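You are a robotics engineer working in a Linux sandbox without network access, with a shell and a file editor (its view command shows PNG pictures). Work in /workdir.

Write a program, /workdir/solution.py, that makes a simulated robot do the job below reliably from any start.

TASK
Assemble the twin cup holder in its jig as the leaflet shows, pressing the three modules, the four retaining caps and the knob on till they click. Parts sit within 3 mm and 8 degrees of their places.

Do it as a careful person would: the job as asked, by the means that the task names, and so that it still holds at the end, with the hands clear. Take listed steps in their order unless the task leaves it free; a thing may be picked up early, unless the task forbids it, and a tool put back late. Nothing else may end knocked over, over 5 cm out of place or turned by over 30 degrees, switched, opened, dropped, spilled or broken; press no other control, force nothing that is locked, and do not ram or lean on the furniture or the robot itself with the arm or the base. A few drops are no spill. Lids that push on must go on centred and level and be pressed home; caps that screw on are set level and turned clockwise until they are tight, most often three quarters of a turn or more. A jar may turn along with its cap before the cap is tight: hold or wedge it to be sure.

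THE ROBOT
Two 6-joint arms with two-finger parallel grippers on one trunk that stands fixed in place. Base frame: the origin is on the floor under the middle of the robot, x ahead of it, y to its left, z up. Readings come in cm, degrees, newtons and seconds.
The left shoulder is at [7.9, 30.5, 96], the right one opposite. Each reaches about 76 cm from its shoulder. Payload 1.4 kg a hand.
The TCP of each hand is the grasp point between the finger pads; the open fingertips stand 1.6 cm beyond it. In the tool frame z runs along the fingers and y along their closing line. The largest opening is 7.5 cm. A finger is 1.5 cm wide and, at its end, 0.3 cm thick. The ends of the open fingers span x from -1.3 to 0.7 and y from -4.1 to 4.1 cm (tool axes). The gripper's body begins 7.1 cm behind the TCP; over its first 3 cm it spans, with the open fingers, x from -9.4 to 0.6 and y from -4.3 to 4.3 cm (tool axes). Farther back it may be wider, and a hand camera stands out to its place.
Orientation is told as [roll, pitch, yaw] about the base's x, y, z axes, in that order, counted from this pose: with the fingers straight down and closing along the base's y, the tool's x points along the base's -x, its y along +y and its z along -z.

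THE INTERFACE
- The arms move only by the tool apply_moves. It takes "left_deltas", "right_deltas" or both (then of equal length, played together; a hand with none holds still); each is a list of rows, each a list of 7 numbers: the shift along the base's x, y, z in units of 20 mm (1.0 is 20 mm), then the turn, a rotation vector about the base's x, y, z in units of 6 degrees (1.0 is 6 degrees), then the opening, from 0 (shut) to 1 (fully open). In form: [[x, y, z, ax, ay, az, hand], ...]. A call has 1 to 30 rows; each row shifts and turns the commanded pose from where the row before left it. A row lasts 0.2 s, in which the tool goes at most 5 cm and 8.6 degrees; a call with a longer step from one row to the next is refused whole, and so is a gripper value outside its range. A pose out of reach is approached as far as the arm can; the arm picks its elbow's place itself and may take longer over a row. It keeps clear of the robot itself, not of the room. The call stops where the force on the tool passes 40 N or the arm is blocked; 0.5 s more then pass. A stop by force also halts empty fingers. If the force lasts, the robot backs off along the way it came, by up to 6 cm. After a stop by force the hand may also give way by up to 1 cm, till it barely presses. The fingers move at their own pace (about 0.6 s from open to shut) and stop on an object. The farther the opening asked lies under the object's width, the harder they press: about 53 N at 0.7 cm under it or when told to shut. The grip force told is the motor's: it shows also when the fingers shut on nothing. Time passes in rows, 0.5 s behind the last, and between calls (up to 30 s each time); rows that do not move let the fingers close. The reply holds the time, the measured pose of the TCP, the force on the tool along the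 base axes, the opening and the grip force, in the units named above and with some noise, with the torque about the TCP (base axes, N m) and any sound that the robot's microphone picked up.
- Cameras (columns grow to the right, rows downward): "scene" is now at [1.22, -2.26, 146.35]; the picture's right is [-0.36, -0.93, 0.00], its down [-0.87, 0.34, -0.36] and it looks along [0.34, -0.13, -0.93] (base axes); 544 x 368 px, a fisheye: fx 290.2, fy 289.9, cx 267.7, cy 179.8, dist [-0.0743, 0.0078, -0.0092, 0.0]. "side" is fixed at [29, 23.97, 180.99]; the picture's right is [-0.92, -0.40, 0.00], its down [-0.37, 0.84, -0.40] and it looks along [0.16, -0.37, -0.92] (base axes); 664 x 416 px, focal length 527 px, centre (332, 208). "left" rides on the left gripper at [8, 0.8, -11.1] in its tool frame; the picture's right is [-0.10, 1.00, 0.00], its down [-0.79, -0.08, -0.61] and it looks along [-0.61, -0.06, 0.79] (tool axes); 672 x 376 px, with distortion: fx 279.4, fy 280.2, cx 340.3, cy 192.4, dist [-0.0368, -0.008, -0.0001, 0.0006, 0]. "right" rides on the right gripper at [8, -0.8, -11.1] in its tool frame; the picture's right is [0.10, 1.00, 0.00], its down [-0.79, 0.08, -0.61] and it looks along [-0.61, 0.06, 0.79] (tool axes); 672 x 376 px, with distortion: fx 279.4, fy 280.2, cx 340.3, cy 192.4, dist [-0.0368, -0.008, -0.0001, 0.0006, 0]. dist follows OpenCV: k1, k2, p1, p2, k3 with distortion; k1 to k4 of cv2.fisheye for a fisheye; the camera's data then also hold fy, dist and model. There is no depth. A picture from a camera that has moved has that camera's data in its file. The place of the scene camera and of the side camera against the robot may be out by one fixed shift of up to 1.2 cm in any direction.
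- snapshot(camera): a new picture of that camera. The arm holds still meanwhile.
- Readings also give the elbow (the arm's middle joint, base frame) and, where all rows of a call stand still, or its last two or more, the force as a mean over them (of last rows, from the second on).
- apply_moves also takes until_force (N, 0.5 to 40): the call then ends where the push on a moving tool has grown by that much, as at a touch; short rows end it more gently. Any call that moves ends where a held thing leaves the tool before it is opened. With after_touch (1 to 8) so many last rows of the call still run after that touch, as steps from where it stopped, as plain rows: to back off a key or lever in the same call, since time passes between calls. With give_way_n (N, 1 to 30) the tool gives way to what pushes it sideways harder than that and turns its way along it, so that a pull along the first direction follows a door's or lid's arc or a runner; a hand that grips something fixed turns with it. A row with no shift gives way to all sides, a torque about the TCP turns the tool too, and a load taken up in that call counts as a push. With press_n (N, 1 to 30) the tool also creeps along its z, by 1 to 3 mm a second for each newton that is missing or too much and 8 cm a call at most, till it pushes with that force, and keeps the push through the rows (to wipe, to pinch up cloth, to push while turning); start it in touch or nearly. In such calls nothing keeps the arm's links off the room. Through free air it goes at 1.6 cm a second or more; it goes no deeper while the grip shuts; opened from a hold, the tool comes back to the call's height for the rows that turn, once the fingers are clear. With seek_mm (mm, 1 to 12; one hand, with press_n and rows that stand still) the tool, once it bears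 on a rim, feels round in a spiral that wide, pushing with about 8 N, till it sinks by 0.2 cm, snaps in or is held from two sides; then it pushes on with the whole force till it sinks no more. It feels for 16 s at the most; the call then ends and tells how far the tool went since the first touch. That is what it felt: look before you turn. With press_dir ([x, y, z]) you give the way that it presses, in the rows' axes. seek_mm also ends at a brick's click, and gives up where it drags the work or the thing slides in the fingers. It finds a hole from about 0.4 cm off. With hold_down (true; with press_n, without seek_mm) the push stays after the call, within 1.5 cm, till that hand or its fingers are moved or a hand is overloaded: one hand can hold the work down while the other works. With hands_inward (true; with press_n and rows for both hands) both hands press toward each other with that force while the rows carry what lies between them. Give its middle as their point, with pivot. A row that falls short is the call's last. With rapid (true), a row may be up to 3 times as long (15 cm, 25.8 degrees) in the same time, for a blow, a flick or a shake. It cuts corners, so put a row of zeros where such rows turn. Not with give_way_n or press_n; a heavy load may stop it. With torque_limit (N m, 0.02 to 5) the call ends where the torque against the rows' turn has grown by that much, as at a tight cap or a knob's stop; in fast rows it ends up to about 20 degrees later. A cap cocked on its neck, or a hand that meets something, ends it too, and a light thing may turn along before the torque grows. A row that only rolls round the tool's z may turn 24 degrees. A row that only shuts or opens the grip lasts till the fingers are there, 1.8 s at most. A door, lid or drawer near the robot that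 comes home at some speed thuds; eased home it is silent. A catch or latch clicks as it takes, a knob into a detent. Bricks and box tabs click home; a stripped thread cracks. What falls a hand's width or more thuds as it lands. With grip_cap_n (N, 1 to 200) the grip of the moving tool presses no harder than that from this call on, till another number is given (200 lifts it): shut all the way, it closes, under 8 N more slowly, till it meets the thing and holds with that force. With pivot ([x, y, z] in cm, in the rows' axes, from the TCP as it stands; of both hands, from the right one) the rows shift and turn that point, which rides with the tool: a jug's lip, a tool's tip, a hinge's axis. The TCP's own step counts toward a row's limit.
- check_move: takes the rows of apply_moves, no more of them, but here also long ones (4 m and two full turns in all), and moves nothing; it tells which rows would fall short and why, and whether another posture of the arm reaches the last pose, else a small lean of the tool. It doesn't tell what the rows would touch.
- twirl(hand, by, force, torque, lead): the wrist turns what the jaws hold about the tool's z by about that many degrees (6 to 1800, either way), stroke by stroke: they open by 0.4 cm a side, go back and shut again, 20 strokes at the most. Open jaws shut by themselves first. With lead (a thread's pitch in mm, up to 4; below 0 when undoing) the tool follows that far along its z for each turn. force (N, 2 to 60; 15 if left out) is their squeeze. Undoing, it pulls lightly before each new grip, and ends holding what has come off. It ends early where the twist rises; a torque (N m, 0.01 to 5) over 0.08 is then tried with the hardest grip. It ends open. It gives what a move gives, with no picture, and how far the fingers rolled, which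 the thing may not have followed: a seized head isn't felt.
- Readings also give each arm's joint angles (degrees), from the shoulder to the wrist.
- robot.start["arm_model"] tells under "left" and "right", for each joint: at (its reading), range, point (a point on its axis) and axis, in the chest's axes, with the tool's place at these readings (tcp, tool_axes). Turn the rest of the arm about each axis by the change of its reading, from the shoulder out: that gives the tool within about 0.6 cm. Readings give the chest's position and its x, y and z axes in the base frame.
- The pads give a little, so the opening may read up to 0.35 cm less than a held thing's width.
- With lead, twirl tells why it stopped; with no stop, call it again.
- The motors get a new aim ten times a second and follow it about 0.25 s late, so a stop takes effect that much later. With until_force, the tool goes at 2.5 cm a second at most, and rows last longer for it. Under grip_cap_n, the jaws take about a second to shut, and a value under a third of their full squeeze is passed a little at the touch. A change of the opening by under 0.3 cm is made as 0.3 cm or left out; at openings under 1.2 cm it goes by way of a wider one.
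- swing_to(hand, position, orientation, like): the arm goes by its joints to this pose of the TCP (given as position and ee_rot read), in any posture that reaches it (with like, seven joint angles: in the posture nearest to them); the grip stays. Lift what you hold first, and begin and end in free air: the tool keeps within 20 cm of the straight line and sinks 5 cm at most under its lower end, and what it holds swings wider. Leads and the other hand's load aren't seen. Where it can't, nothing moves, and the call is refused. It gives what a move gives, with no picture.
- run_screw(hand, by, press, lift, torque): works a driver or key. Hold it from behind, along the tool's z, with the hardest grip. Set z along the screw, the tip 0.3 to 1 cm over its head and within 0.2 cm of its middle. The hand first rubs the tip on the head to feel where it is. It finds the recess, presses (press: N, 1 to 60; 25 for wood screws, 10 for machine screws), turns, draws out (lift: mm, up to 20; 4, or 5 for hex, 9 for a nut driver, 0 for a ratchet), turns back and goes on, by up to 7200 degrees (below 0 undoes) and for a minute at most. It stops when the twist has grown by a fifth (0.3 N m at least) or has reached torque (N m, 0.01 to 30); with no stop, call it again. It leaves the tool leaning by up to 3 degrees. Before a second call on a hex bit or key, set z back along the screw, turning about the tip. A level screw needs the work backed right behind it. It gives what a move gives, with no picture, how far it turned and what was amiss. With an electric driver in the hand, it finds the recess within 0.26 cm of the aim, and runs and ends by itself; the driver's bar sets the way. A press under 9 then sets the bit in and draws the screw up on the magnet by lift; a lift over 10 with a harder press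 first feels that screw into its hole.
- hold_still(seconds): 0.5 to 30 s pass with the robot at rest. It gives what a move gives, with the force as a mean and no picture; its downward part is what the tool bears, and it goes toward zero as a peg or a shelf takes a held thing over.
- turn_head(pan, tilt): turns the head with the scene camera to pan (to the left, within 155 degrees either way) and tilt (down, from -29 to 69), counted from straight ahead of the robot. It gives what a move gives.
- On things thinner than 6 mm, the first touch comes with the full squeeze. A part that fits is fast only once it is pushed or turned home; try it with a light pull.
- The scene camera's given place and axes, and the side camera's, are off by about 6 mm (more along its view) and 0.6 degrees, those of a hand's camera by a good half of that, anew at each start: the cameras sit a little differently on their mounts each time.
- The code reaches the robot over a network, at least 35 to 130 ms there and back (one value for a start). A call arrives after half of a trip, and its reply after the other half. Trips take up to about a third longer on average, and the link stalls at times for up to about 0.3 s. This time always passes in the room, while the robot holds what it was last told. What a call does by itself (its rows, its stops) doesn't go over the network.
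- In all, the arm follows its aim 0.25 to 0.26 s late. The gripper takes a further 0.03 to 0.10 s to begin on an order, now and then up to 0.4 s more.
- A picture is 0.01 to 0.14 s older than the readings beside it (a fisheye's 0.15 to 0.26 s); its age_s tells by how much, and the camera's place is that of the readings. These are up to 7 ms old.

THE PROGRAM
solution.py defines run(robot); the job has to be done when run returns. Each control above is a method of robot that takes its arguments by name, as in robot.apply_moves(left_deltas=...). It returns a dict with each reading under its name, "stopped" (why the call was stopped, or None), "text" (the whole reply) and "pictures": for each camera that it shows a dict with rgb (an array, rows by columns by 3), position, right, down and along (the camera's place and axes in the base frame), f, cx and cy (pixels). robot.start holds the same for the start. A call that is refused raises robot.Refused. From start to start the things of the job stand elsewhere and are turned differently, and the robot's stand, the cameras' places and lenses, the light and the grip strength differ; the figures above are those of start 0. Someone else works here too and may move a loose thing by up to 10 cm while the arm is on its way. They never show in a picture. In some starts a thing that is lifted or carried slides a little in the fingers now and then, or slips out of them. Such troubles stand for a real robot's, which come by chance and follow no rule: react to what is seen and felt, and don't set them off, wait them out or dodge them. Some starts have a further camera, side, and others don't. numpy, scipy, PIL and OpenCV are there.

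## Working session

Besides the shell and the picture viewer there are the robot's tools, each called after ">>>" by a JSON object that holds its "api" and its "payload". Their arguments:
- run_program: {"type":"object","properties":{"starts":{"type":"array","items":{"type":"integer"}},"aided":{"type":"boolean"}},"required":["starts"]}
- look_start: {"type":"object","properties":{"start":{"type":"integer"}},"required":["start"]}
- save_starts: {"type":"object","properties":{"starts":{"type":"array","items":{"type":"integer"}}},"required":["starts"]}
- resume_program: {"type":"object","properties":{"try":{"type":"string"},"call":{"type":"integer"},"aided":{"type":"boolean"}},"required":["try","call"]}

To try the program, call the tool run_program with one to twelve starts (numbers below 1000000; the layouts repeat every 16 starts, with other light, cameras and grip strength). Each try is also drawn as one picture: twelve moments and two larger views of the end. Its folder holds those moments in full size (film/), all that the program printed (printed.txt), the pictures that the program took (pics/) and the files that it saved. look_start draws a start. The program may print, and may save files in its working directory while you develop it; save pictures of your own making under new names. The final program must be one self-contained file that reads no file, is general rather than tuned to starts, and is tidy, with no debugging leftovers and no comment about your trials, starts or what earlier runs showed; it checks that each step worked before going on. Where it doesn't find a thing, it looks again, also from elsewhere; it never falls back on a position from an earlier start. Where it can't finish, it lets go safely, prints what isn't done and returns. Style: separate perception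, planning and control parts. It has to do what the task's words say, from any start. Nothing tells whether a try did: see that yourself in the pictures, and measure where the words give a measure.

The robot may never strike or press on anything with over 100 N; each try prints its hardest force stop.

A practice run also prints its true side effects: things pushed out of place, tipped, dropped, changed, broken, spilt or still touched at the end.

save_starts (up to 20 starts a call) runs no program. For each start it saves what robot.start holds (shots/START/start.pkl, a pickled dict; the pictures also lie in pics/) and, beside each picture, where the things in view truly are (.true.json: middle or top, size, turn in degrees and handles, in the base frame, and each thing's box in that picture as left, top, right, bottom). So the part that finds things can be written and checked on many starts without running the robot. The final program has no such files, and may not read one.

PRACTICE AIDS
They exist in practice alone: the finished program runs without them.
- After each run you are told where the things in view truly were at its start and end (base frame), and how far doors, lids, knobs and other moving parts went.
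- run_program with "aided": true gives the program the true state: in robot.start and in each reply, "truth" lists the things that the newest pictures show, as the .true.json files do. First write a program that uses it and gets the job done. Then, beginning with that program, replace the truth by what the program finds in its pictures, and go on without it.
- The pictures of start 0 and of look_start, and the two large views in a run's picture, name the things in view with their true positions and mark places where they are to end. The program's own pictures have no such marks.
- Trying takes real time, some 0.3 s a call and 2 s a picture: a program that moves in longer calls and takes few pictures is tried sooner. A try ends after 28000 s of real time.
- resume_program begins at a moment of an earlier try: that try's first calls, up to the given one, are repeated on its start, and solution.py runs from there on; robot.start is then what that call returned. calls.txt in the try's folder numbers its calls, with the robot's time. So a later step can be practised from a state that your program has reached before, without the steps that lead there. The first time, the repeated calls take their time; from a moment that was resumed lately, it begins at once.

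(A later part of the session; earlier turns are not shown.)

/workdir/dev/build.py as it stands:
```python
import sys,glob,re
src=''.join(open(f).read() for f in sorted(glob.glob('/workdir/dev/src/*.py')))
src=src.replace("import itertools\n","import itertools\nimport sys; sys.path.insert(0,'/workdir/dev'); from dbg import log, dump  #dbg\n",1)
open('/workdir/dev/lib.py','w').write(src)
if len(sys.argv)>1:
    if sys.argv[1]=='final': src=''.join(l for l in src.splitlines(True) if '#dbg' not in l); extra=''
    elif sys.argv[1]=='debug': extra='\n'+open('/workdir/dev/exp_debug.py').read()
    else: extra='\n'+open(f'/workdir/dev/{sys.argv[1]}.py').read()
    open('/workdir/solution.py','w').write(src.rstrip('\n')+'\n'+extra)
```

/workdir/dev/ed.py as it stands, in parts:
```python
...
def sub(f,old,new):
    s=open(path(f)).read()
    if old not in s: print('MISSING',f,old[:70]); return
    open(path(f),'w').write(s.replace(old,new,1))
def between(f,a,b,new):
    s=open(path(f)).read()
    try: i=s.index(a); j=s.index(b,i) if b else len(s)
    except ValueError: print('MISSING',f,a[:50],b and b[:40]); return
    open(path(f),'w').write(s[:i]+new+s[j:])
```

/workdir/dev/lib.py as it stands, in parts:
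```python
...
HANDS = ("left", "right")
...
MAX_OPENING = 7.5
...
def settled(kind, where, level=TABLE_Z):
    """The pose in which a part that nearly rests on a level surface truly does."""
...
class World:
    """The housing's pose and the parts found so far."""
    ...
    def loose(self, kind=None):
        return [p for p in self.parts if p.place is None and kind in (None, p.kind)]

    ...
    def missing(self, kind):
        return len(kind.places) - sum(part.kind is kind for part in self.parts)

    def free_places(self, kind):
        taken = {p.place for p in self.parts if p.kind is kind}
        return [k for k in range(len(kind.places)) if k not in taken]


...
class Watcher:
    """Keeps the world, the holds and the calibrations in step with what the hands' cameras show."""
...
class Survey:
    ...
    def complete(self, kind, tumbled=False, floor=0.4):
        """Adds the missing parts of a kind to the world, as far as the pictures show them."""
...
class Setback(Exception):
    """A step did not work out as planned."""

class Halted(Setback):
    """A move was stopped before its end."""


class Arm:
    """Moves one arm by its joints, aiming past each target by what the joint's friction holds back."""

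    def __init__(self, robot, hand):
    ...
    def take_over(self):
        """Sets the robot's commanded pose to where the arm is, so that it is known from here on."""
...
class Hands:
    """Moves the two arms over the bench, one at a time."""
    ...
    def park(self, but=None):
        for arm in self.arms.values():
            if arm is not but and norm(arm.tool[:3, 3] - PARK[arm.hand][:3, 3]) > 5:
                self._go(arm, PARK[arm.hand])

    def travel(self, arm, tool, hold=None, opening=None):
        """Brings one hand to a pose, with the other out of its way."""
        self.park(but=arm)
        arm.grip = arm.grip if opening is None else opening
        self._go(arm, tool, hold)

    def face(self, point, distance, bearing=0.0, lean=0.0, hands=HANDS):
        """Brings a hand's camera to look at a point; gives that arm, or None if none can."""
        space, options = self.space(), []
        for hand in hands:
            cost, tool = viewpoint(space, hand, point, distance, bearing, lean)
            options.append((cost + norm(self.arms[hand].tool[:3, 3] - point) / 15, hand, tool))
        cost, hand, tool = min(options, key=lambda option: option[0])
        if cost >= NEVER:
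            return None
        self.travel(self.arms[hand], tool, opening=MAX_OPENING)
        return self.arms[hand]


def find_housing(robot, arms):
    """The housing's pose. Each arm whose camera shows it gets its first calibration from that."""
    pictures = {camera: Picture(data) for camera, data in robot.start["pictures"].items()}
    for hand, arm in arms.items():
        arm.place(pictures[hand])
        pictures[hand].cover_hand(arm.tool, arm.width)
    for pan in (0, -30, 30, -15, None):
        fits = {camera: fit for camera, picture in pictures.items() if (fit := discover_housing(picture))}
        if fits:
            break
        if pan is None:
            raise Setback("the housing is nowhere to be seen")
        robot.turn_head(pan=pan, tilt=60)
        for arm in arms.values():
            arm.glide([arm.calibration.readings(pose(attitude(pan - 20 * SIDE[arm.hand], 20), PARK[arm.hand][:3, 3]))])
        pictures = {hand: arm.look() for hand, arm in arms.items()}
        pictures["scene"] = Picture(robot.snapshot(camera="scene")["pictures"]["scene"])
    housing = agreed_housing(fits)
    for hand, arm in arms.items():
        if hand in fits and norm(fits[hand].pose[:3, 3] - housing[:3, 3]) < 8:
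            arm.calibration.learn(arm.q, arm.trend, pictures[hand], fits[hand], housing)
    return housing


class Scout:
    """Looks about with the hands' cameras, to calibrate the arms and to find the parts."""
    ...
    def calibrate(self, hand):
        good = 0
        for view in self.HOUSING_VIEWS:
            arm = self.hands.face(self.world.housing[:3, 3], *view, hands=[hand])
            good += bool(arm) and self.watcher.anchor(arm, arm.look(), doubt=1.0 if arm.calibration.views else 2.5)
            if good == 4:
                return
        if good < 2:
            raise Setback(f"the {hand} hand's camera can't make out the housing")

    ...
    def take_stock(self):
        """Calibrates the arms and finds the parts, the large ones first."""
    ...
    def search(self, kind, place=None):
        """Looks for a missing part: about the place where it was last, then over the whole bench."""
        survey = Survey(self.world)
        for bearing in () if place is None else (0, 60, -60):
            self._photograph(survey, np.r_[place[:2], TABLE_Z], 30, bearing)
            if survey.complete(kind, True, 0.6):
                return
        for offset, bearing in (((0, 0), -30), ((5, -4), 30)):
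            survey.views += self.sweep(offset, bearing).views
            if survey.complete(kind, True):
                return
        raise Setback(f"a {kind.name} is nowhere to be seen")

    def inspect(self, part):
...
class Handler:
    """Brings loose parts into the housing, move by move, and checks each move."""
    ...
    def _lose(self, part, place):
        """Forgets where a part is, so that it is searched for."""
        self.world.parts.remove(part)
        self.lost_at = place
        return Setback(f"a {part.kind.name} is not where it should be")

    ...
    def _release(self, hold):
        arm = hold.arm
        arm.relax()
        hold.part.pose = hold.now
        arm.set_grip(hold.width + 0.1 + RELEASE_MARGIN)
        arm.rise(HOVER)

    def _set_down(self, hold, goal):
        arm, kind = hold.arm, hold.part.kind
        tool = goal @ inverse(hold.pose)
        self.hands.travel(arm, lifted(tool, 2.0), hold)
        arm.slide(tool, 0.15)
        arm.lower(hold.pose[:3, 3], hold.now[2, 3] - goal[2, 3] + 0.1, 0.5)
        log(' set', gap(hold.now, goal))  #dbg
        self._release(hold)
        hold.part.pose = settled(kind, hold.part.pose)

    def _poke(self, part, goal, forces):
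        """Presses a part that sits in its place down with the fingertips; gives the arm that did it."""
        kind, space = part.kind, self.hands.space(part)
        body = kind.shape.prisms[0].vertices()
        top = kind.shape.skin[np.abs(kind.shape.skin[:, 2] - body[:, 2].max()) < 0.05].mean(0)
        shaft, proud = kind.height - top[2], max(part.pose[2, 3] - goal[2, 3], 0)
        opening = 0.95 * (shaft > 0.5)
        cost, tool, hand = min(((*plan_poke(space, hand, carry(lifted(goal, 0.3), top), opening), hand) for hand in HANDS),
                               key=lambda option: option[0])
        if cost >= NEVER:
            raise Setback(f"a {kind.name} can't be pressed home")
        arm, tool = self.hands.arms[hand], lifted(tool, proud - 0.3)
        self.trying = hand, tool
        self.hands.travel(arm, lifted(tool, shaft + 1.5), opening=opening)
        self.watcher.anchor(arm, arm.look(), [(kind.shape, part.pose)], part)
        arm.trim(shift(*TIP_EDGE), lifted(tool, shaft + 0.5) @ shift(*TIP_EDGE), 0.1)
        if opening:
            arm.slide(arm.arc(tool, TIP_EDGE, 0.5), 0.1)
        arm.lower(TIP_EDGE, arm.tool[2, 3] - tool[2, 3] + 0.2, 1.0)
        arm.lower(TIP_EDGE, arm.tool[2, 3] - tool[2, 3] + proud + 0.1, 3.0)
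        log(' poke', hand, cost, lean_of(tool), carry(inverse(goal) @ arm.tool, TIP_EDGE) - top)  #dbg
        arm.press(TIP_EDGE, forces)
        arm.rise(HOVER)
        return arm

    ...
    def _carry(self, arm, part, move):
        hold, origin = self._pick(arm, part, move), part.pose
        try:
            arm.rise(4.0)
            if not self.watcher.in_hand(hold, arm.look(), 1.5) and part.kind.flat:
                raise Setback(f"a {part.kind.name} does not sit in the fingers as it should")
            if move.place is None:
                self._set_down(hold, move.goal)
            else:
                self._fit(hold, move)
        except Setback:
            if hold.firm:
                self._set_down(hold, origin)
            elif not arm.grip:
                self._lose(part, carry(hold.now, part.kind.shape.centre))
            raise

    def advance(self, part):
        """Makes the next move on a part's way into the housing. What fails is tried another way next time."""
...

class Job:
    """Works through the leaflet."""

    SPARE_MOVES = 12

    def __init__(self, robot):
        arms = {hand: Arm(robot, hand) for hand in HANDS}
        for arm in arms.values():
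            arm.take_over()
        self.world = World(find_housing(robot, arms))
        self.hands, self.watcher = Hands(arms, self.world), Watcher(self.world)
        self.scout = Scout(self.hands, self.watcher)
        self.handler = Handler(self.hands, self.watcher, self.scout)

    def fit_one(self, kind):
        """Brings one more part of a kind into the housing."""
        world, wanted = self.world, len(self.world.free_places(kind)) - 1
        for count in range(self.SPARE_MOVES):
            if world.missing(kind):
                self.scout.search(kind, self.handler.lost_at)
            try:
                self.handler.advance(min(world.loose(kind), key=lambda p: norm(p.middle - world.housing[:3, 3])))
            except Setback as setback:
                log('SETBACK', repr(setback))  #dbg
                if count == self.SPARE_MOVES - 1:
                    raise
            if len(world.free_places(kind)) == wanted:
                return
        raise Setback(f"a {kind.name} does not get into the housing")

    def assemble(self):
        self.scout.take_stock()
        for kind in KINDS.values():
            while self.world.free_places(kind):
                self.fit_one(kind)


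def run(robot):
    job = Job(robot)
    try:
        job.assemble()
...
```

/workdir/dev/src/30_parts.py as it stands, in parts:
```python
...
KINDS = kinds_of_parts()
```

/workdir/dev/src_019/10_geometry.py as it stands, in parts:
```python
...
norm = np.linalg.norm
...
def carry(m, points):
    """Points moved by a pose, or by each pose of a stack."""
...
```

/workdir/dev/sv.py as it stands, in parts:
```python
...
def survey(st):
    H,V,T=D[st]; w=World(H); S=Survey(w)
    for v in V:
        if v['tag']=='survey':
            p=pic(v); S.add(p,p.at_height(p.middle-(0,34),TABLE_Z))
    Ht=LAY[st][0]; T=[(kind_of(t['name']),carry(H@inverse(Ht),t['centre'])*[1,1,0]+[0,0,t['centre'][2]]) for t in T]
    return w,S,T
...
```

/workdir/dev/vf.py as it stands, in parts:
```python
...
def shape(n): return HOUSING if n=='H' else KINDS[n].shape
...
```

```bash
cd /workdir/dev && cat src/47_finding.py && grep -n "def settled" -A22 src/*.py && cat ed.py sm.py
```

```text
# ======================================================================================
# Perception: finding the parts
# ======================================================================================

# For each colour its span of hues, its least saturation and its least chroma.
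HUES = {"orange": (5, 36, 0.33, 20), "yellow": (40, 68, 0.33, 16), "green": (100, 170, 0.22, 8),
        "blue": (190, 240, 0.33, 22)}
COLOURS = ["plain", "dark", *HUES]


def colour_map(picture):
    """Each pixel's index in COLOURS and its brightness, both judged against the light table."""
    tone = cv2.GaussianBlur(picture.tone, (0, 0), 0.7)
    few = tone[::4, ::4].reshape(-1, 3)
    grey = few.mean(1)
    white = np.median(few[(np.ptp(few, axis=1) < 0.35 * grey) & (grey >= np.median(grey))], 0)
    hue, saturation, value = cv2.split(cv2.cvtColor(tone * (white.mean() / white), cv2.COLOR_RGB2HSV))
    around = cv2.morphologyEx(cv2.resize(value, None, fx=0.25, fy=0.25, interpolation=cv2.INTER_AREA),
                              cv2.MORPH_CLOSE, np.ones((25, 25), np.uint8))
    brightness = value / np.maximum(cv2.resize(around, value.shape[::-1]), 0.8 * white.mean())
    colours = (brightness < 0.52).astype(np.uint8)
    for name, (low, high, vivid, chroma) in HUES.items():
        colours[(saturation > vivid) & (saturation * value > chroma) & (hue > low) & (hue < high)] = COLOURS.index(name)
    return colours, brightness


@dataclass(eq=False)
class Sighting:
    kind: Kind
    fit: Fit
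    score: float
    distance: float
    margin: float = 1.0     # by how much it beats the best unlike pose

    @property
    def middle(self):
        return carry(self.fit.pose, self.kind.shape.centre)

    def depth_doubt(self, eye):
        """The likely error of its place, as a vector along the line of sight: its size tells little of its distance."""
        return unit(self.middle - eye) * self.distance ** 2 / (650 * self.kind.shape.radius)

    def on_table(self, eye):
        """Its pose at rest on the table, brought there along the line of sight as far as that is in doubt."""
        doubt, drop = self.depth_doubt(eye), settled(self.kind, self.fit.pose)[2, 3] - self.fit.pose[2, 3]
        return settled(self.kind, shift(*doubt * doubt[2] * drop / (doubt[2] ** 2 + 0.05 ** 2)) @ self.fit.pose)


class Finder:
    """Finds parts in one picture. Hiders are (shape, pose) pairs that may stand in the way."""

    def __init__(self, picture, hiders=()):
        self.picture, self.hiders = picture, list(hiders)
        self.colours, self.brightness = colour_map(picture)
        self.edges = edge_field(picture.tone.mean(2), picture.covered == 0, 0.015, True)

    @property
    def eye(self):
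        return self.picture.pose[:3, 3]

    def _skin_in_view(self, shape, poses):
        """For a stack of poses: the pixels of the skin points, the area each shows, and the colour there."""
        points = carry(poses, shape.skin)
        toward = self.eye - points
        depth = -toward @ self.picture.pose[:3, 2]
        facing = np.maximum((shape.skin_normals @ np.swapaxes(poses[..., :3, :3], -1, -2) * toward).sum(-1), 0)
        area = facing * (shape.prisms[0].spacing * self.picture.focal[0]) ** 2 / np.maximum(depth, 1) ** 3
        pixels = self.picture.project(points)
        index = np.clip(pixels + 0.5, 0, self.picture.size - 1).astype(int)
        return pixels, area * self.picture.shows(pixels, 1), self.colours[index[..., 1], index[..., 0]]

    @staticmethod
    def _agreement(shape, area, seen):
        """The share of the main colour's area that shows it, and a bonus or malus for the other colours."""
        main = shape.prisms[0].colour
        shares = []
        for colour in dict.fromkeys(p.colour for p in shape.prisms):
            own = area * (shape.colours == colour)
            right = seen == COLOURS.index(colour) if colour in (main, "blue", "dark") else seen != COLOURS.index(main)
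            if colour == main == "plain":
                right = seen <= 1
            shares.append(((own * right).sum(-1) / np.maximum(own.sum(-1), 1e-6), own.sum(-1) / (area.sum(-1) + 1e-6)))
        return shares[0][0], sum((share - 0.7) * np.minimum(12 * part, 0.5) for share, part in shares[1:])

    def _in_the_way(self, shape, where):
        return [(other, there) for other, there in self.hiders
                if segment_gap(there[:3, 3], self.eye, where[:3, 3]) < other.radius + shape.radius + 1]

    def _bare_skin(self, shape, where):
        """As _skin_in_view for one pose, but without what the body itself or others hide."""
        pixels, area, seen = self._skin_in_view(shape, where)
        for other, there in [(shape, where), *self._in_the_way(shape, where)]:
            facing, into = np.flatnonzero(area > 0), inverse(there)
            area[facing[other.hides(carry(into @ where, shape.skin[facing]), carry(into, self.eye))]] = 0
        return pixels, area, seen

    def sees(self, kind, where):
        """Whether most of a part at that pose would be in view."""
        shape = kind.shape
        if not self.picture.shows(self.picture.project(carry(where, shape.centre)), 0) and not kind.flat:
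            return False
        in_view = edges_in_view(self.picture, shape, where, self._in_the_way(shape, where))
        return len(in_view) > 0.6 * len(shape.seen_edges(carry(inverse(where), self.eye)))

    def judge(self, kind, start, prior, reach=0.3, expected=None):
        """Fits the part from a pose that is off by about reach, and scores it by its edges and colours (0 to 1)."""
        shape = kind.shape
        distance = norm(carry(start, shape.centre) - self.eye)
        first = np.clip(reach * self.picture.focal[0] / distance, 3, 12)
        reaches = (*np.rint(np.geomspace(first, 2, 3 + int(first > 5) + int(first > 8))), 2)
        fit = fit_edges(self.picture, shape, start, prior, self._in_the_way(shape, start), reaches, expected)
        share, bonus = self._agreement(shape, *self._bare_skin(shape, fit.pose)[1:])
        in_view = min(1.0, fit.count / (0.6 * len(shape.seen_edges(carry(inverse(fit.pose), self.eye))) + 1))
        if kind.stud:
            share *= 0.6 + 0.4 * self.end_agrees(kind, fit.pose)
        return Sighting(kind, fit, (fit.support * share + 0.5 * bonus) * in_view, distance)

    def mark(self, kind, where):
        """How many pixels speak for a two-faced part lying that way round, less those against.

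        That is told by the bezel's window, by a shaft that stands out, or by a patch that is bluer than the body.
        """
        picture, shape = self.picture, kind.shape
        x, y, z = np.abs(shape.points.T)
        telling = (x < 1.5) & (y < 5.4) & (z > 0.7) if kind.flat else z > shape.prisms[0].high + 0.1
        if telling.any():
            index = edges_in_view(picture, shape, where, self._in_the_way(shape, where))
            index = index[telling[index]]
            if not len(index):
                return 0.0
            pixels, normals = picture.normals(carry(where, shape.points[index]), shape.tangents[index] @ where[:3, :3].T)
            offsets, strength = picture.find_edges(pixels, normals, 2)
            return 2 * (((np.abs(offsets) < 1.2) & (strength > EDGE_FLOOR)) - 0.5).sum()
        pixels, area, _ = self._bare_skin(shape, where)
        tone = picture.sample(picture.tone, pixels) + 10
        blueness = (tone[:, 2] - tone[:, 0]) / tone.sum(1)
        body, patch = area * (shape.colours == kind.colour), area * (shape.colours != kind.colour)
        excess = patch @ blueness / (patch.sum() + 1e-6) - body @ blueness / (body.sum() + 1e-6)
        return patch.sum() * np.clip(excess / 0.015 - 1, -0.4, 1.5)

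    def end_agrees(self, kind, where):
        """How well the end of a small round part that faces the camera looks as it should: blank, or with a hole."""
        picture, radius = self.picture, kind.shape.vertices[:, 0].max()
        toward = unit(self.eye - where[:3, 3])
        facing = where[:3, 2] @ toward
        if abs(facing) < 0.3:
            return 0.5
        middle = carry(where, (0, 0, kind.height * (facing > 0)))
        across = unit(np.cross(where[:3, 2], toward))
        pixels, normals = picture.normals(middle + np.outer(np.linspace(-0.4, 0.4, 5) * radius, across), across)
        reach = 0.6 * radius * abs(facing) * picture.focal[0] / norm(self.eye - middle)
        blank = (picture.find_edges(pixels, normals, max(round(reach - 0.5), 1))[1] < 2 * EDGE_FLOOR).mean()
        return blank if facing > 0 else 1 - blank

    def aligned(self, kind, where, reach):
        """How well a part's edges meet those in the picture when it is shifted within reach, and its best pose."""
        picture, shape = self.picture, kind.shape
        index, middle = shape.seen_edges(carry(inverse(where), self.eye)), carry(where, shape.centre)
        pixels, normals = picture.normals(carry(where, shape.points[index]), shape.tangents[index] @ where[:3, :3].T)
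        offsets = np.stack(np.meshgrid(*[np.arange(-reach, reach + 0.01, 0.1)] * 2, [0.0]), -1).reshape(-1, 3)
        moved = pixels + (picture.project(middle + offsets) - picture.project(middle))[:, None]
        columns, rows = np.clip(moved + 0.5, 0, picture.size - 1).astype(int).T
        angles = 2 * np.arctan2(normals[:, 1], normals[:, 0])
        scores = (np.cos(angles) @ self.edges[0][rows, columns] + np.sin(angles) @ self.edges[1][rows, columns])
        return scores.max() / len(index), shift(*offsets[scores.argmax()]) @ where

    def nearby(self, kind, where):
        """The best fit of a part that lies about so, on no known surface."""
        starts, prior = (where, self.aligned(kind, where, 1.0)[1]), spread((0.6, 0.6, 0.2), 5)
        return max((self.judge(kind, start, prior, 0.35) for start in starts), key=lambda s: s.fit.support)

    def on_table(self, kind, starts, doubt=0.25, reach=0.4):
        """The best fit among poses on the table, with its margin over those that lie another way."""
        prior = spread((1, 1, doubt), (0.7, 0.7, 12))
        found = [self.judge(kind, start, prior, reach) for start in starts]
        found.sort(key=lambda s: -s.score)
        best = found[0]
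        if kind.two_faced:
            both = [best, self.judge(kind, other_way(kind, best.fit.pose), prior, 0.1)]
            lead = self.mark(kind, both[0].fit.pose) - self.mark(kind, both[1].fit.pose)
            both[int(lead < 0)].score, both[int(lead < 0)].margin = max(s.score for s in both), abs(lead) / 50
            return both[int(lead < 0)]
        unlike = [s for s in found if turn_between(kind, s.fit.pose, best.fit.pose) > 25]
        best.margin = best.score - unlike[0].score if unlike else 1.0
        return best

    def _poses_for_blob(self, kind, pixels, rests, most=6):
        """The poses on the table at which the part best covers a blob of its colour."""
        shape, centre, poses = kind.shape, pixels.mean(0), []
        main = shape.colours == kind.colour
        for rest in rests:
            height = carry(kind.rests[rest], shape.centre)[2]
            place = self.picture.at_height(centre, height)
            stack = kind.lying(rest, kind.yaws(rest, 15.0), place)
            shown, area, _ = self._skin_in_view(shape, stack)
            middles = (shown * (area * main)[..., None]).sum(1) / ((area * main).sum(1, keepdims=True) + 1e-6)
            stack[:, :3, 3] += place - self.picture.at_height(middles, height)
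            poses.append(stack)
        poses = np.concatenate(poses)
        _, area, seen = self._skin_in_view(shape, poses)
        share, bonus = self._agreement(shape, area, seen)
        size = (area * main).sum(1)
        scores = share * size / np.maximum(size + len(pixels) - share * size, size) + 0.5 * bonus
        ranked = poses[np.argsort(-scores)[:(scores > 0.35).sum()]]
        if kind.colour == "dark":       # its shadow is a part of the blob
            ranked = [where for _, where in sorted((self.aligned(kind, p, 1.2) for p in ranked), key=lambda o: -o[0])]
        chosen = []
        for where in ranked:
            if len(chosen) < most and all(turn_between(kind, where, other) > 25 for other in chosen):
                chosen.append(where)
        return chosen

    def _by_colour(self, kind, low, high, rests):
        mask = self.colours == COLOURS.index(kind.colour)
        if kind.colour == "dark":
            mask = (self.brightness < 0.38) | (self.colours == COLOURS.index("blue"))
            mask &= ~self.picture.shadow_of(self.hiders)
        mask &= self.picture.covered == 0
        _, labels, stats, centres = cv2.connectedComponentsWithStats(
            cv2.morphologyEx(mask.astype(np.uint8), cv2.MORPH_OPEN, np.ones((2, 2), np.uint8), anchor=(0, 0)))
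        places = self.picture.at_height(centres, TABLE_Z + 1.2)
        depth = (places - self.eye) @ self.picture.pose[:3, 2]
        usual = len(kind.shape.skin) / 4 * (kind.shape.prisms[0].spacing * self.picture.focal[0]) ** 2
        sizes = stats[:, cv2.CC_STAT_AREA] / (usual * norm(places - self.eye, axis=1) / depth ** 3)
        for k in np.flatnonzero((places[:, :2] > low).all(1) & (places[:, :2] < high).all(1)
                                & (sizes > 0.25) & (sizes < 3.5)):
            pixels = np.argwhere(labels == k)[:, ::-1].astype(float)
            pieces = [pixels]
            if sizes[k] > 1.2 and len(kind.places) > 1:
                along = (pixels - pixels.mean(0)) @ np.linalg.svd(pixels - pixels.mean(0), False)[2][0]
                pieces += [pixels[along < 0], pixels[along >= 0]]
            yield from filter(None, (self._poses_for_blob(kind, piece, rests) for piece in pieces))

    def _by_outline(self, kind, low, high, rests):
        shape = kind.shape
        top = shape.prisms[0].high
        rim = np.abs(shape.points[:, 2] - top) < 1e-3
        margin = shape.radius + 0.5
        cell = shape.radius ** 0.45 * np.clip(norm(np.r_[(low + high) / 2, TABLE_Z] - self.eye) / 300, 0.06, 0.12)
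        faint = {"full": 0.006, "sharp": True} if kind.colour == "plain" else {}
        view = PlanView(self.picture, low - margin, high + margin, TABLE_Z + top, cell, **faint)
        yaws = np.arange(0, 180, 15 if shape.radius < 6 else 5) if kind.folds else [0]
        scores = np.array([view.match(shape.points[rim] @ rot(2, yaw).T, shape.tangents[rim] @ rot(2, yaw).T)
                           for yaw in yaws])
        inside = ((view.points[..., :2] > low) & (view.points[..., :2] < high)).all(-1)
        floor, apart = (0.3, 0.6) if shape.radius < 2 else (0.2, 3)
        for cell in view.peaks(scores.max(0) * inside, floor, apart, 2 * len(kind.places) + 3):
            # The rim that matched may be the upper or the lower one.
            yaw, level = yaws[scores[:, cell[0], cell[1]].argmax()], TABLE_Z + shape.prisms[0].bevel
            places = [view.points[cell], self.picture.at_height(view.pixels[cell], level)]
            yield [kind.lying(0, yaw, place) for place in places] + [
                kind.lying(rest, turned, np.mean(places, 0)) for rest in rests[1:] for turned in kind.yaws(rest, 30)]

    def shows(self, kind, place, reach):
        """Whether the picture shows a place on the table, with enough of the kind's colour within reach of it."""
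        pixels = self.picture.project(np.c_[np.vstack([circle(r, place[:2], 10) for r in np.arange(0.3, reach, 0.4)]),
                                            np.full(36 * len(np.arange(0.3, reach, 0.4)), TABLE_Z + 0.8)])
        columns, rows = pixels[self.picture.shows(pixels)].astype(int).T
        return (self.colours[rows, columns] == COLOURS.index(kind.colour)).sum() > kind.shape.radius ** 2

    def find(self, kind, place, reach, tumbled=False):
        """Sightings of a kind on the table, within reach of a place; tumbled ones may lie any way."""
        low, high = place[:2] - reach, place[:2] + reach
        rests = range(len(kind.rests) if tumbled else 1 + kind.module)
        if kind.colour == "plain" or kind.flat:
            candidates = self._by_outline(kind, low, high, rests) if self.shows(kind, place, 1.2 * reach + 2) else []
        else:
            candidates = self._by_colour(kind, low, high, rests)
        found = []
        for sighting in sorted((self.on_table(kind, starts) for starts in candidates), key=lambda s: -s.score):
            if sighting.score > 0.3 and all(norm(sighting.middle - s.middle) > 1.3 for s in found):
                found.append(sighting)
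        return found


def segment_gap(point, start, end):
    along = np.clip((point - start) @ (end - start) / ((end - start) @ (end - start)), 0, 1)
    return norm(start + along * (end - start) - point)


def settled(kind, where, level=TABLE_Z):
    """The pose in which a part that nearly rests on a level surface truly does."""
    if kind.folds or abs(where[2, 2]) > 0.7:
        down = where[:3, np.abs(where[2, :3]).argmax()]
    else:
        down = unit(np.cross(where[:3, 2], np.cross(where[:3, 2], Z_AXIS)))
    swing = np.cross(down * -np.sign(down[2]), -Z_AXIS)
    axes = turn(unit(swing) * np.arcsin(norm(swing)) / DEG) @ where[:3, :3]
    upright = pose(axes, carry(where, kind.shape.centre) - axes @ kind.shape.centre)
    return lifted(upright, level - carry(upright, kind.shape.vertices)[:, 2].min())


def other_way(kind, where):
    """The pose in which the body of a two-faced part fills the same space the other way round."""
    if kind.flat:
        return where @ pose(rot(2, 180))
    axis = int(abs(where[2, 1]) > abs(where[2, 0]))
    return where @ shift(z=kind.shape.prisms[0].high) @ pose(rot(axis, 180))


def turn_between(kind, a, b):
    """The angle between two poses of a part, its symmetry allowed for."""
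    traces = np.einsum("sij,ij->s", a[:3, :3] @ kind.symmetries[:, :3, :3], b[:3, :3])
    return np.arccos(np.clip((traces.max() - 1) / 2, -1, 1)) / DEG


src/47_finding.py:281:def settled(kind, where, level=TABLE_Z):
src/47_finding.py-282-    """The pose in which a part that nearly rests on a level surface truly does."""
src/47_finding.py-283-    if kind.folds or abs(where[2, 2]) > 0.7:
src/47_finding.py-284-        down = where[:3, np.abs(where[2, :3]).argmax()]
src/47_finding.py-285-    else:
src/47_finding.py-286-        down = unit(np.cross(where[:3, 2], np.cross(where[:3, 2], Z_AXIS)))
src/47_finding.py-287-    swing = np.cross(down * -np.sign(down[2]), -Z_AXIS)
src/47_finding.py-288-    axes = turn(unit(swing) * np.arcsin(norm(swing)) / DEG) @ where[:3, :3]
src/47_finding.py-289-    upright = pose(axes, carry(where, kind.shape.centre) - axes @ kind.shape.centre)
src/47_finding.py-290-    return lifted(upright, level - carry(upright, kind.shape.vertices)[:, 2].min())
src/47_finding.py-291-
src/47_finding.py-292-
src/47_finding.py-293-def other_way(kind, where):
src/47_finding.py-294-    """The pose in which the body of a two-faced part fills the same space the other way round."""
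src/47_finding.py-295-    if kind.flat:
src/47_finding.py-296-        return where @ pose(rot(2, 180))
src/47_finding.py-297-    axis = int(abs(where[2, 1]) > abs(where[2, 0]))
src/47_finding.py-298-    return where @ shift(z=kind.shape.prisms[0].high) @ pose(rot(axis, 180))
src/47_finding.py-299-
src/47_finding.py-300-
src/47_finding.py-301-def turn_between(kind, a, b):
src/47_finding.py-302-    """The angle between two poses of a part, its symmetry allowed for."""
src/47_finding.py-303-    traces = np.einsum("sij,ij->s", a[:3, :3] @ kind.symmetries[:, :3, :3], b[:3, :3])
import glob
def path(f): return glob.glob('/workdir/dev/src/'+f+'*')[0]
def sub(f,old,new):
    s=open(path(f)).read()
    if old not in s: print('MISSING',f,old[:70]); return
    open(path(f),'w').write(s.replace(old,new,1))
def between(f,a,b,new):
    s=open(path(f)).read()
    try: i=s.index(a); j=s.index(b,i) if b else len(s)
    except ValueError: print('MISSING',f,a[:50],b and b[:40]); return
    open(path(f),'w').write(s[:i]+new+s[j:])
"""python sm.py RUN: one-line-per-start summary"""
import sys,glob,re
for d in sorted(glob.glob(f'/workdir/runs/{sys.argv[1]}_*')):
    out=[]; att=0; plans=0
    for l in open(d+'/out.txt'):
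        w=l.split()
        if len(w)<2: continue
        if w[1]=='plan': plans+=1
        if w[1]=='ATTEMPT': att+=1
        if w[1]=='DONE': out.append(f'{w[2][:2]}{plans}/{att}'); att=plans=0
        if w[1]=='SETBACK': out.append(f'<{w[0]} '+re.sub(r'.*\(.(.*).\)',r'\1',l.strip())[:44]+'>')
        if w[1]=='HALT': out.append(f'<{w[0]} HALT {" ".join(w[2:5])}>')
        if w[1] in('CRASH','END','REFUSED'): out.append(w[1]+w[0])
    print(d.split('/')[-1],*out)
```

```bash
cd /workdir/dev && cat > /tmp/e1.py <<'EOF'
from ed import *
between('90','class Job:',None,'''class Job:
    """Works through the leaflet."""

    MOVES_PER_PART = 14

    def __init__(self, robot):
        arms = {hand: Arm(robot, hand) for hand in HANDS}
        for arm in arms.values():
            arm.take_over()
        self.world = World(find_housing(robot, arms))
        self.hands, self.watcher = Hands(arms, self.world), Watcher(self.world)
        self.scout = Scout(self.hands, self.watcher)
        self.handler = Handler(self.hands, self.watcher, self.scout)

    def _next_part(self, kind):
        """The loose part of a kind that lies nearest to the housing. One that has gone astray is searched for first."""
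        world, place, self.handler.lost_at = self.world, self.handler.lost_at, None
        if world.missing(kind) and (place is not None or not world.loose(kind)):
            self.scout.search(kind, place)
        if not world.loose(kind):
            raise Impasse(f"a {kind.name} is nowhere to be seen")
        return min(world.loose(kind), key=lambda part: norm(part.middle - world.housing[:3, 3]))

    def fit_one(self, kind):
        """Brings one more part of a kind into the housing."""
        wanted, trouble = len(self.world.free_places(kind)) - 1, "it takes too many moves"
        for _ in range(self.MOVES_PER_PART):
            try:
                self.handler.advance(self._next_part(kind))
            except Setback as setback:
                log('SETBACK', repr(setback))  #dbg
                trouble = setback
            if len(self.world.free_places(kind)) == wanted:
                return
        raise Impasse(f"a {kind.name} does not get into the housing ({trouble})")

    def assemble(self):
        self.scout.take_stock()
        for kind in KINDS.values():
            while self.world.free_places(kind):
                self.fit_one(kind)

    def remaining(self):
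        return ", ".join(f"{count} x {kind.name}" for kind in KINDS.values()
                         if (count := len(self.world.free_places(kind))))

    def withdraw(self):
        """Takes both hands clear of the work."""
        for _ in range(3):
            with suppress(Halted):
                self.hands.park()


def run(robot):
    try:
        job = Job(robot)
    except (Impasse, Setback) as trouble:
        print(f"Nothing is assembled: {trouble}.")
        return
    try:
        job.assemble()
        print("The cup holder is assembled.")
    except Impasse as trouble:
        print(f"Not finished: {trouble}. Still to be fitted: {job.remaining()}.")
    job.withdraw()
''')
sub('70','''class Halted(Setback):
    """A move was stopped before its end."""
''','''class Halted(Setback):
    """A move was stopped before its end."""


class Impasse(Exception):
    """The job can't be carried on."""
''')
sub('72','raise Setback("the housing is nowhere to be seen")','raise Impasse("the housing is nowhere to be seen")')
sub('72','''raise Setback(f"the {hand} hand's camera''','''raise Impasse(f"the {hand} hand's camera''')
sub('72','''            if survey.complete(kind, True):
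                return
        raise Setback(f"a {kind.name} is nowhere to be seen")
''','''            if survey.complete(kind, True):
                return
''')
sub('72','''        self.travel(self.arms[hand], tool, opening=MAX_OPENING)
        return self.arms[hand]
''','''        try:
            self.travel(self.arms[hand], tool, opening=MAX_OPENING)
        except Halted:
            self.world.failures.append((hand, tool))
            return None
        return self.arms[hand]
''')
sub('85','''        except Setback:
            if hold.firm:
                self._set_down(hold, origin)
            elif not arm.grip:
                self._lose(part, carry(hold.now, part.kind.shape.centre))
            raise
''','''        except Setback:
            self._put_back(hold, origin)
            raise
''')
sub('85','''    def _poke(self, part, goal, forces):''','''    def _put_back(self, hold, origin):
        """Ends a hold after a setback: the part goes back where it came from, unless it has left the fingers."""
        for _ in range(4):
            if hold.firm:
                with suppress(Halted):
                    self._set_down(hold, origin)
        if not hold.arm.grip:
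            self._lose(hold.part, carry(hold.now, hold.part.kind.shape.centre))
            self._release(hold)

    def _poke(self, part, goal, forces):''')
sub('85','''        hold.part.pose = settled(kind, hold.part.pose)
''','''        hold.part.pose = settled(kind, hold.part.pose, carry(goal, kind.shape.vertices)[:, 2].min())
''')
EOF
python /tmp/e1.py; sed -n 1,30p src/10_geometry.py; cat src/30_parts.py
```

```text
"""Assembles the twin cup holder in its jig, in the order of the leaflet.

The file has five parts: geometry and models, perception, planning, control, and the job itself.
Lengths are in cm and angles in degrees unless a name says otherwise; poses are 4 x 4 matrices.
"""
import itertools
from dataclasses import dataclass, field

import cv2
import numpy as np
from scipy.spatial.transform import Rotation

# ======================================================================================
# Geometry
# ======================================================================================

DEG = np.pi / 180
X_AXIS, Y_AXIS, Z_AXIS = np.eye(3)
TABLE_Z = 74.0
norm = np.linalg.norm


def pose(rotation=None, position=(0, 0, 0)):
    """Pose (or stack of poses) from rotation and position."""
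    rotation = np.eye(3) if rotation is None else np.asarray(rotation)
    position = np.asarray(position, float)
    out = np.zeros(np.broadcast_shapes(rotation.shape[:-2], position.shape[:-1]) + (4, 4))
    out[..., :3, :3], out[..., :3, 3], out[..., 3, 3] = rotation, position, 1
    return out

# ======================================================================================
# Models: the cup holder
# ======================================================================================
# The housing's frame lies in the middle of its top face: x to the right, y to the back, z up.
# A part's frame lies in the middle of its underside, as it stands when fitted.

HOUSING_TOP = TABLE_Z + 6.0
WELL_X, WELL_RADIUS, WELL_DEPTH, POCKET_DEPTH = 5.7, 3.7, 5.0, 2.05
POSTS = [(x, y) for y in (4.4, -4.4) for x in (-10.0, 10.0)]
POCKET_ANGLES = {-1: (90, 180, 270), 1: (0, 90, 270)}
# The jig is fixed to the bench. Boxes (x from, x to, y from, y to, height) stand for what else is there:
# the things of the next station, the leaflet on its stand, and the wall.
FURNITURE = [(-90, -36.8, 15, 70, 2), (-90, -42, 8.8, 70, 2), (-90, -42, 18, 70, 8), (-90, -55, -20, 70, 10),
             (-23.5, 24, 28.5, 70, 2), (-23.5, 24, 29.2, 70, 40), (36.5, 90, -70, 70, 80)]
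BENCH_FRONT, BENCH_BACK = -19.0, 34.0
CORNER_TILT = 7.0
UPRIGHT_PROFILE = pose(rot(0, 90))      # lets a prism's outline stand in the x-z plane


def well_outline(side):
    half = [(3.673, 0.447), (4.055, 0.447), (4.055, 0.933), (5.445, 0.933)]
    pocket = np.array([(x, -y) for x, y in half] + half[::-1])
    pieces = []
    for angle in (0, 90, 180, 270):
        flat = rot(2, angle)[:2, :2]
        pieces.append(pocket @ flat.T if angle in POCKET_ANGLES[side] else flat[:, :1].T * WELL_RADIUS)
        pieces.append(arc(WELL_RADIUS, angle + 12, angle + 78))
    return np.vstack(pieces) + (side * WELL_X, 0)


def housing_shape():
    outline = rounded(11.6, 5.9, 1.2)
    holes = [well_outline(-1), well_outline(1), rectangle(-0.735, 0.735, -1.035, 1.035),
             rectangle(-0.93, 0.93, 3.07, 4.93), rectangle(-1.24, 1.24, -5.04, -2.96)]
    wells = [circle(WELL_RADIUS, (x, 0)) for x in (-WELL_X, WELL_X)]
    floor = TABLE_Z - HOUSING_TOP
    prisms = [Prism(outline, -POCKET_DEPTH, 0, "grey", holes, spacing=0.25),
              Prism(outline, -WELL_DEPTH, -POCKET_DEPTH, "grey", wells),
              Prism(outline, floor, -WELL_DEPTH, "grey"),
              Prism(rectangle(-12.55, 12.55, -6.85, 6.85), floor, floor + 0.3, "grey")]
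    for place in POSTS:
        prisms += [Prism(circle(0.68, place), 0, 0.8, "grey"), Prism(circle(0.3, place), 0.8, 2.5, "grey")]
    for x, angle in itertools.product((-WELL_X, WELL_X), (45, 135, 225, 315)):
        prisms.append(Prism(rectangle(4.42, 4.67, -0.35, 0.35), 0, 0.4, "grey", frame=pose(rot(2, angle), (x, 0, 0))))
    return Stencil(*prisms)


def mat_shape():
    half_moon = arc(2.46, -78, 78)
    return Shape(Prism(circle(3.55), 0, 0.9, "blue", [half_moon, -half_moon], bevel=0.2))


def finger_shape():
    body = [(-0.65, 0), (0.65, 0), (0.65, 2.05), (0.15, 2.05), (0.15, 2.86), (-0.65, 2.86)]
    return Shape(Prism(body, -0.9, 0.9, "orange", frame=UPRIGHT_PROFILE),
                 Prism(circle(0.92, (0.75, 1.03), 30), -0.39, 0.39, "dark", frame=UPRIGHT_PROFILE))


def dimmer_shape():
    return Shape(Prism(rectangle(-0.9, 0.9, -0.9, 0.9), 0, 2.86, "green", bevel=0.1),
                 Prism(circle(0.29), 2.86, 4.55, "plain"))


def lamp_shape():
    return Shape(Prism(rectangle(-0.7, 0.7, -1.0, 1.0), 0, 2.86, "yellow", bevel=0.1),
                 Prism(rectangle(-0.71, 0.71, -0.27, 0.27), 2.1, 2.58, "plain"))


def charger_shape():
    return Shape(Prism(rectangle(-1.2, 1.2, -1.0, 1.0), 0, 3.99, "dark", bevel=0.1),
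                 Prism(rectangle(-1.16, 1.16, -0.96, 0.96), 3.95, 4.0, "blue", [rectangle(-0.95, 0.95, -0.75, 0.75)]))


def ring_shape():
    return Shape(Prism(circle(4.35), 0, 0.8, "plain", [circle(3.75)], bevel=0.1))


def bezel_shape():
    holes = [circle(3.85, (x, 0)) for x in (-WELL_X, WELL_X)] + [circle(0.42, place) for place in POSTS]
    holes += [circle(0.5, (0, 4)), rectangle(-1.32, 1.32, -5.12, -2.88)]
    return Shape(Prism(rounded(11.6, 5.9, 1.2), 0, 0.8, "dark", holes, bevel=0.24, spacing=0.25))


def cap_shape():
    return Shape(Prism(circle(0.79), 0, 1.2, "plain", bevel=0.1, spacing=0.15))


def knob_shape():
    return Shape(Prism(circle(1.01), 0, 1.5, "plain", bevel=0.1, spacing=0.15))


@dataclass
class Grip:
    """A way to pinch a part: the closing direction, the width, the point between the pads, and its drawback.

    Flat parts are pinched as low as the table allows, whatever the height of that point.
    """
    axis: np.ndarray
    width: float
    point: tuple
    cost: float = 0.0


@dataclass(eq=False)
class Kind:
    """A kind of part: its shape, its places in the housing, how it can lie and where it can be gripped."""
    name: str
    shape: Shape
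    places: list
    folds: int          # its symmetry about z; 0 if it is round
    downs: list         # the directions in its frame that point down when it lies stably, upright first
    grips: list
    entry: float        # how far above its place it first meets the housing
    spare: float = 0.0  # how far above its place it may be let go
    clicks: bool = False
    corners: tuple = ()     # the corners (signs of x and y) that may go first into its pocket

    def __post_init__(self):
        self.colour, self.height = self.shape.prisms[0].colour, self.shape.vertices[:, 2].max()
        self.flat = self.height < 1
        self.module, self.stud = self.clicks and self.folds > 0, self.clicks and not self.folds
        self.two_faced = self.module or self.name == "bezel"     # it looks much the same the other way round
        self.symmetries = pose(rot(2, np.arange(0, 360, 360 / (self.folds or 24))))
        self.rests = []
        for down in self.downs:
            axis = np.cross(down, -Z_AXIS)
            lying = turn(90 * axis if axis.any() else 180 * X_AXIS * (down[2] > 0))
            middle = lying @ self.shape.centre
            self.rests.append(pose(lying, (-middle[0], -middle[1], TABLE_Z - (self.shape.vertices @ lying[2]).min())))

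    def lying(self, rest, yaw, place):
        """Its pose on the table in one of its rests, with its middle over a place."""
        return pose(rot(2, yaw), (place[0], place[1], 0)) @ self.rests[rest]

    def corner(self, signs):
        """A lower corner of its body."""
        body = self.shape.prisms[0]
        return np.r_[signs, 0] * (body.vertices().max(0) - body.bevel / 2)

    def tilted(self, signs, share=1.0):
        """The turn about a lower corner that leaves that corner lowest, in its own frame."""
        corner = self.corner(signs)
        return shift(*corner) @ pose(turn(np.cross(Z_AXIS, np.r_[signs, 0]) * CORNER_TILT * share)) @ shift(*-corner)

    def yaws(self, rest, step):
        """The unlike turns that it can have in one of its rests."""
        if not self.downs[rest][2]:
            return np.arange(0, 360, step)
        return np.arange(0, 360 / self.folds, step) if self.folds else np.zeros(1)


def kinds_of_parts():
    """The kinds of parts by name, in the order of the leaflet."""
    x, y, z = np.eye(3)
    corners = tuple(itertools.product((-1, 1), repeat=2))
    pockets = [pose(rot(2, angle), (side * WELL_X, 0, -POCKET_DEPTH)) @ pose(rot(2, 180), (4.75, 0, 0))
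               for side, angles in POCKET_ANGLES.items() for angle in angles]

    def rim(angles, radius, width, cost, centre=(0, 0, 0)):
        return [Grip(rot(2, angle) @ x, width, rot(2, angle) @ x * radius + centre, cost) for angle in angles]

    def askew(grip, angles):
        """The grip with its closing line tilted about x, which lets the hand lean across a web."""
        return [Grip(rot(0, angle) @ grip.axis, grip.width, grip.point, grip.cost + abs(angle) / 6) for angle in angles]

    def tall(axis, width, heights):
        return [Grip(axis, width, (0, 0, height), cost) for height, cost in zip(heights, (0.6, 0.3, 0, 0.3))]

    def ends(length, x=0.0, cost=1.0):
        return [Grip(z, length, (x, 0, length / 2), cost)]

    webs = [Grip(x, 3.74, (0, 0, 0)), *askew(Grip(y, 0.78, (0, -5.51, 0), 4.0), (0, 5, 10, 15, 20))]
    for u in (-1, 1):
        webs.append(Grip(x, 2.07, (10.565 * u, 0, 0), 3.5))
        for v in (-1, 1):
            webs += askew(Grip(y, 2.15, (WELL_X * u, 4.865 * v, 0), 3.0), (0, -6 * v, -12 * v))

    kinds = [
        Kind("mat", mat_shape(), [shift(s * WELL_X, 0, -WELL_DEPTH) for s in (-1, 1)], 2, [-z],
             [Grip(x, 1.04, (0, 0, 0)), *rim((-50, -25, 0, 25, 50), 3.0, 1.1, 0.5)], WELL_DEPTH, 1.5),
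        Kind("grip finger", finger_shape(), pockets, 1, [-z, -x, y, -y, z],
             [Grip(y, 1.8, (-0.2, 0, 2.6), 0.6), Grip(y, 1.8, (-0.1, 0, 2.2), 0.2), Grip(y, 1.8, (0, 0, 1.75)),
              Grip(y, 1.8, (0, 0, 1.0), 0.3), Grip(x, 0.8, (-0.25, 0, 2.6), 0.8), Grip(x, 0.8, (-0.25, 0, 2.8), 1.3),
              *ends(2.86, -0.2)],
             POCKET_DEPTH, 1.0, False, corners[:2]),
        Kind("dimmer", dimmer_shape(), [shift(0, 4, -POCKET_DEPTH)], 4, [-z, x],
             tall(x, 1.8, (2.6, 2.25, 1.75, 0.9)) + ends(4.55, cost=6.0), POCKET_DEPTH, 1.0, True, corners),
        Kind("lamp", lamp_shape(), [shift(0, 0, -POCKET_DEPTH)], 2, [-z, x, y, z],
             tall(x, 1.4, (2.6, 2.25, 1.75, 0.9)) + tall(y, 2.0, (2.6, 2.25, 1.75, 0.9)) + ends(2.86),
             POCKET_DEPTH, 1.0, True, corners),
        Kind("charger", charger_shape(), [shift(0, -4, -POCKET_DEPTH)], 2, [-z, y, x, z],
             tall(x, 2.4, (3.5, 2.9, 2.0, 0.9)) + tall(y, 2.0, (3.5, 2.9, 2.0, 0.9)) + ends(4.0),
             POCKET_DEPTH, 1.0, True, corners),
        Kind("ring", ring_shape(), [shift(s * WELL_X) for s in (-1, 1)], 0, [-z], rim([0], 4.05, 0.6, 0.0), 0.4),
        Kind("bezel", bezel_shape(), [shift(z=0.8)], 1, [-z], webs, 1.7),
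        Kind("cap", cap_shape(), [shift(*place, 1.6) for place in POSTS], 0, [-z, z, x],
             [Grip(x, 1.6, (0, 0, 0.75)), Grip(x, 1.6, (0, 0, 0.95), 0.5)], 0.9, 0.0, True),
        Kind("knob", knob_shape(), [shift(0, 4, 1.7)], 0, [-z, z, x],
             [Grip(x, 2.1, (0, 0, 0.85)), Grip(x, 2.1, (0, 0, 1.2), 0.5)], 0.8, 0.0, True)]
    return {kind.name: kind for kind in kinds}


HOUSING = housing_shape()
KINDS = kinds_of_parts()

Traceback (most recent call last):
  File "/tmp/e1.py", line 1, in <module>
    from ed import *
ModuleNotFoundError: No module named 'ed'
```

```bash
cd /workdir/dev && PYTHONPATH=. python /tmp/e1.py && python - <<'EOF'
from ed import *
sub('10','import itertools\n','import itertools\nfrom contextlib import suppress\n')
EOF
python build.py debug && python -c "import lib" && cat cfg.json
```

```text
{"all":null}
```

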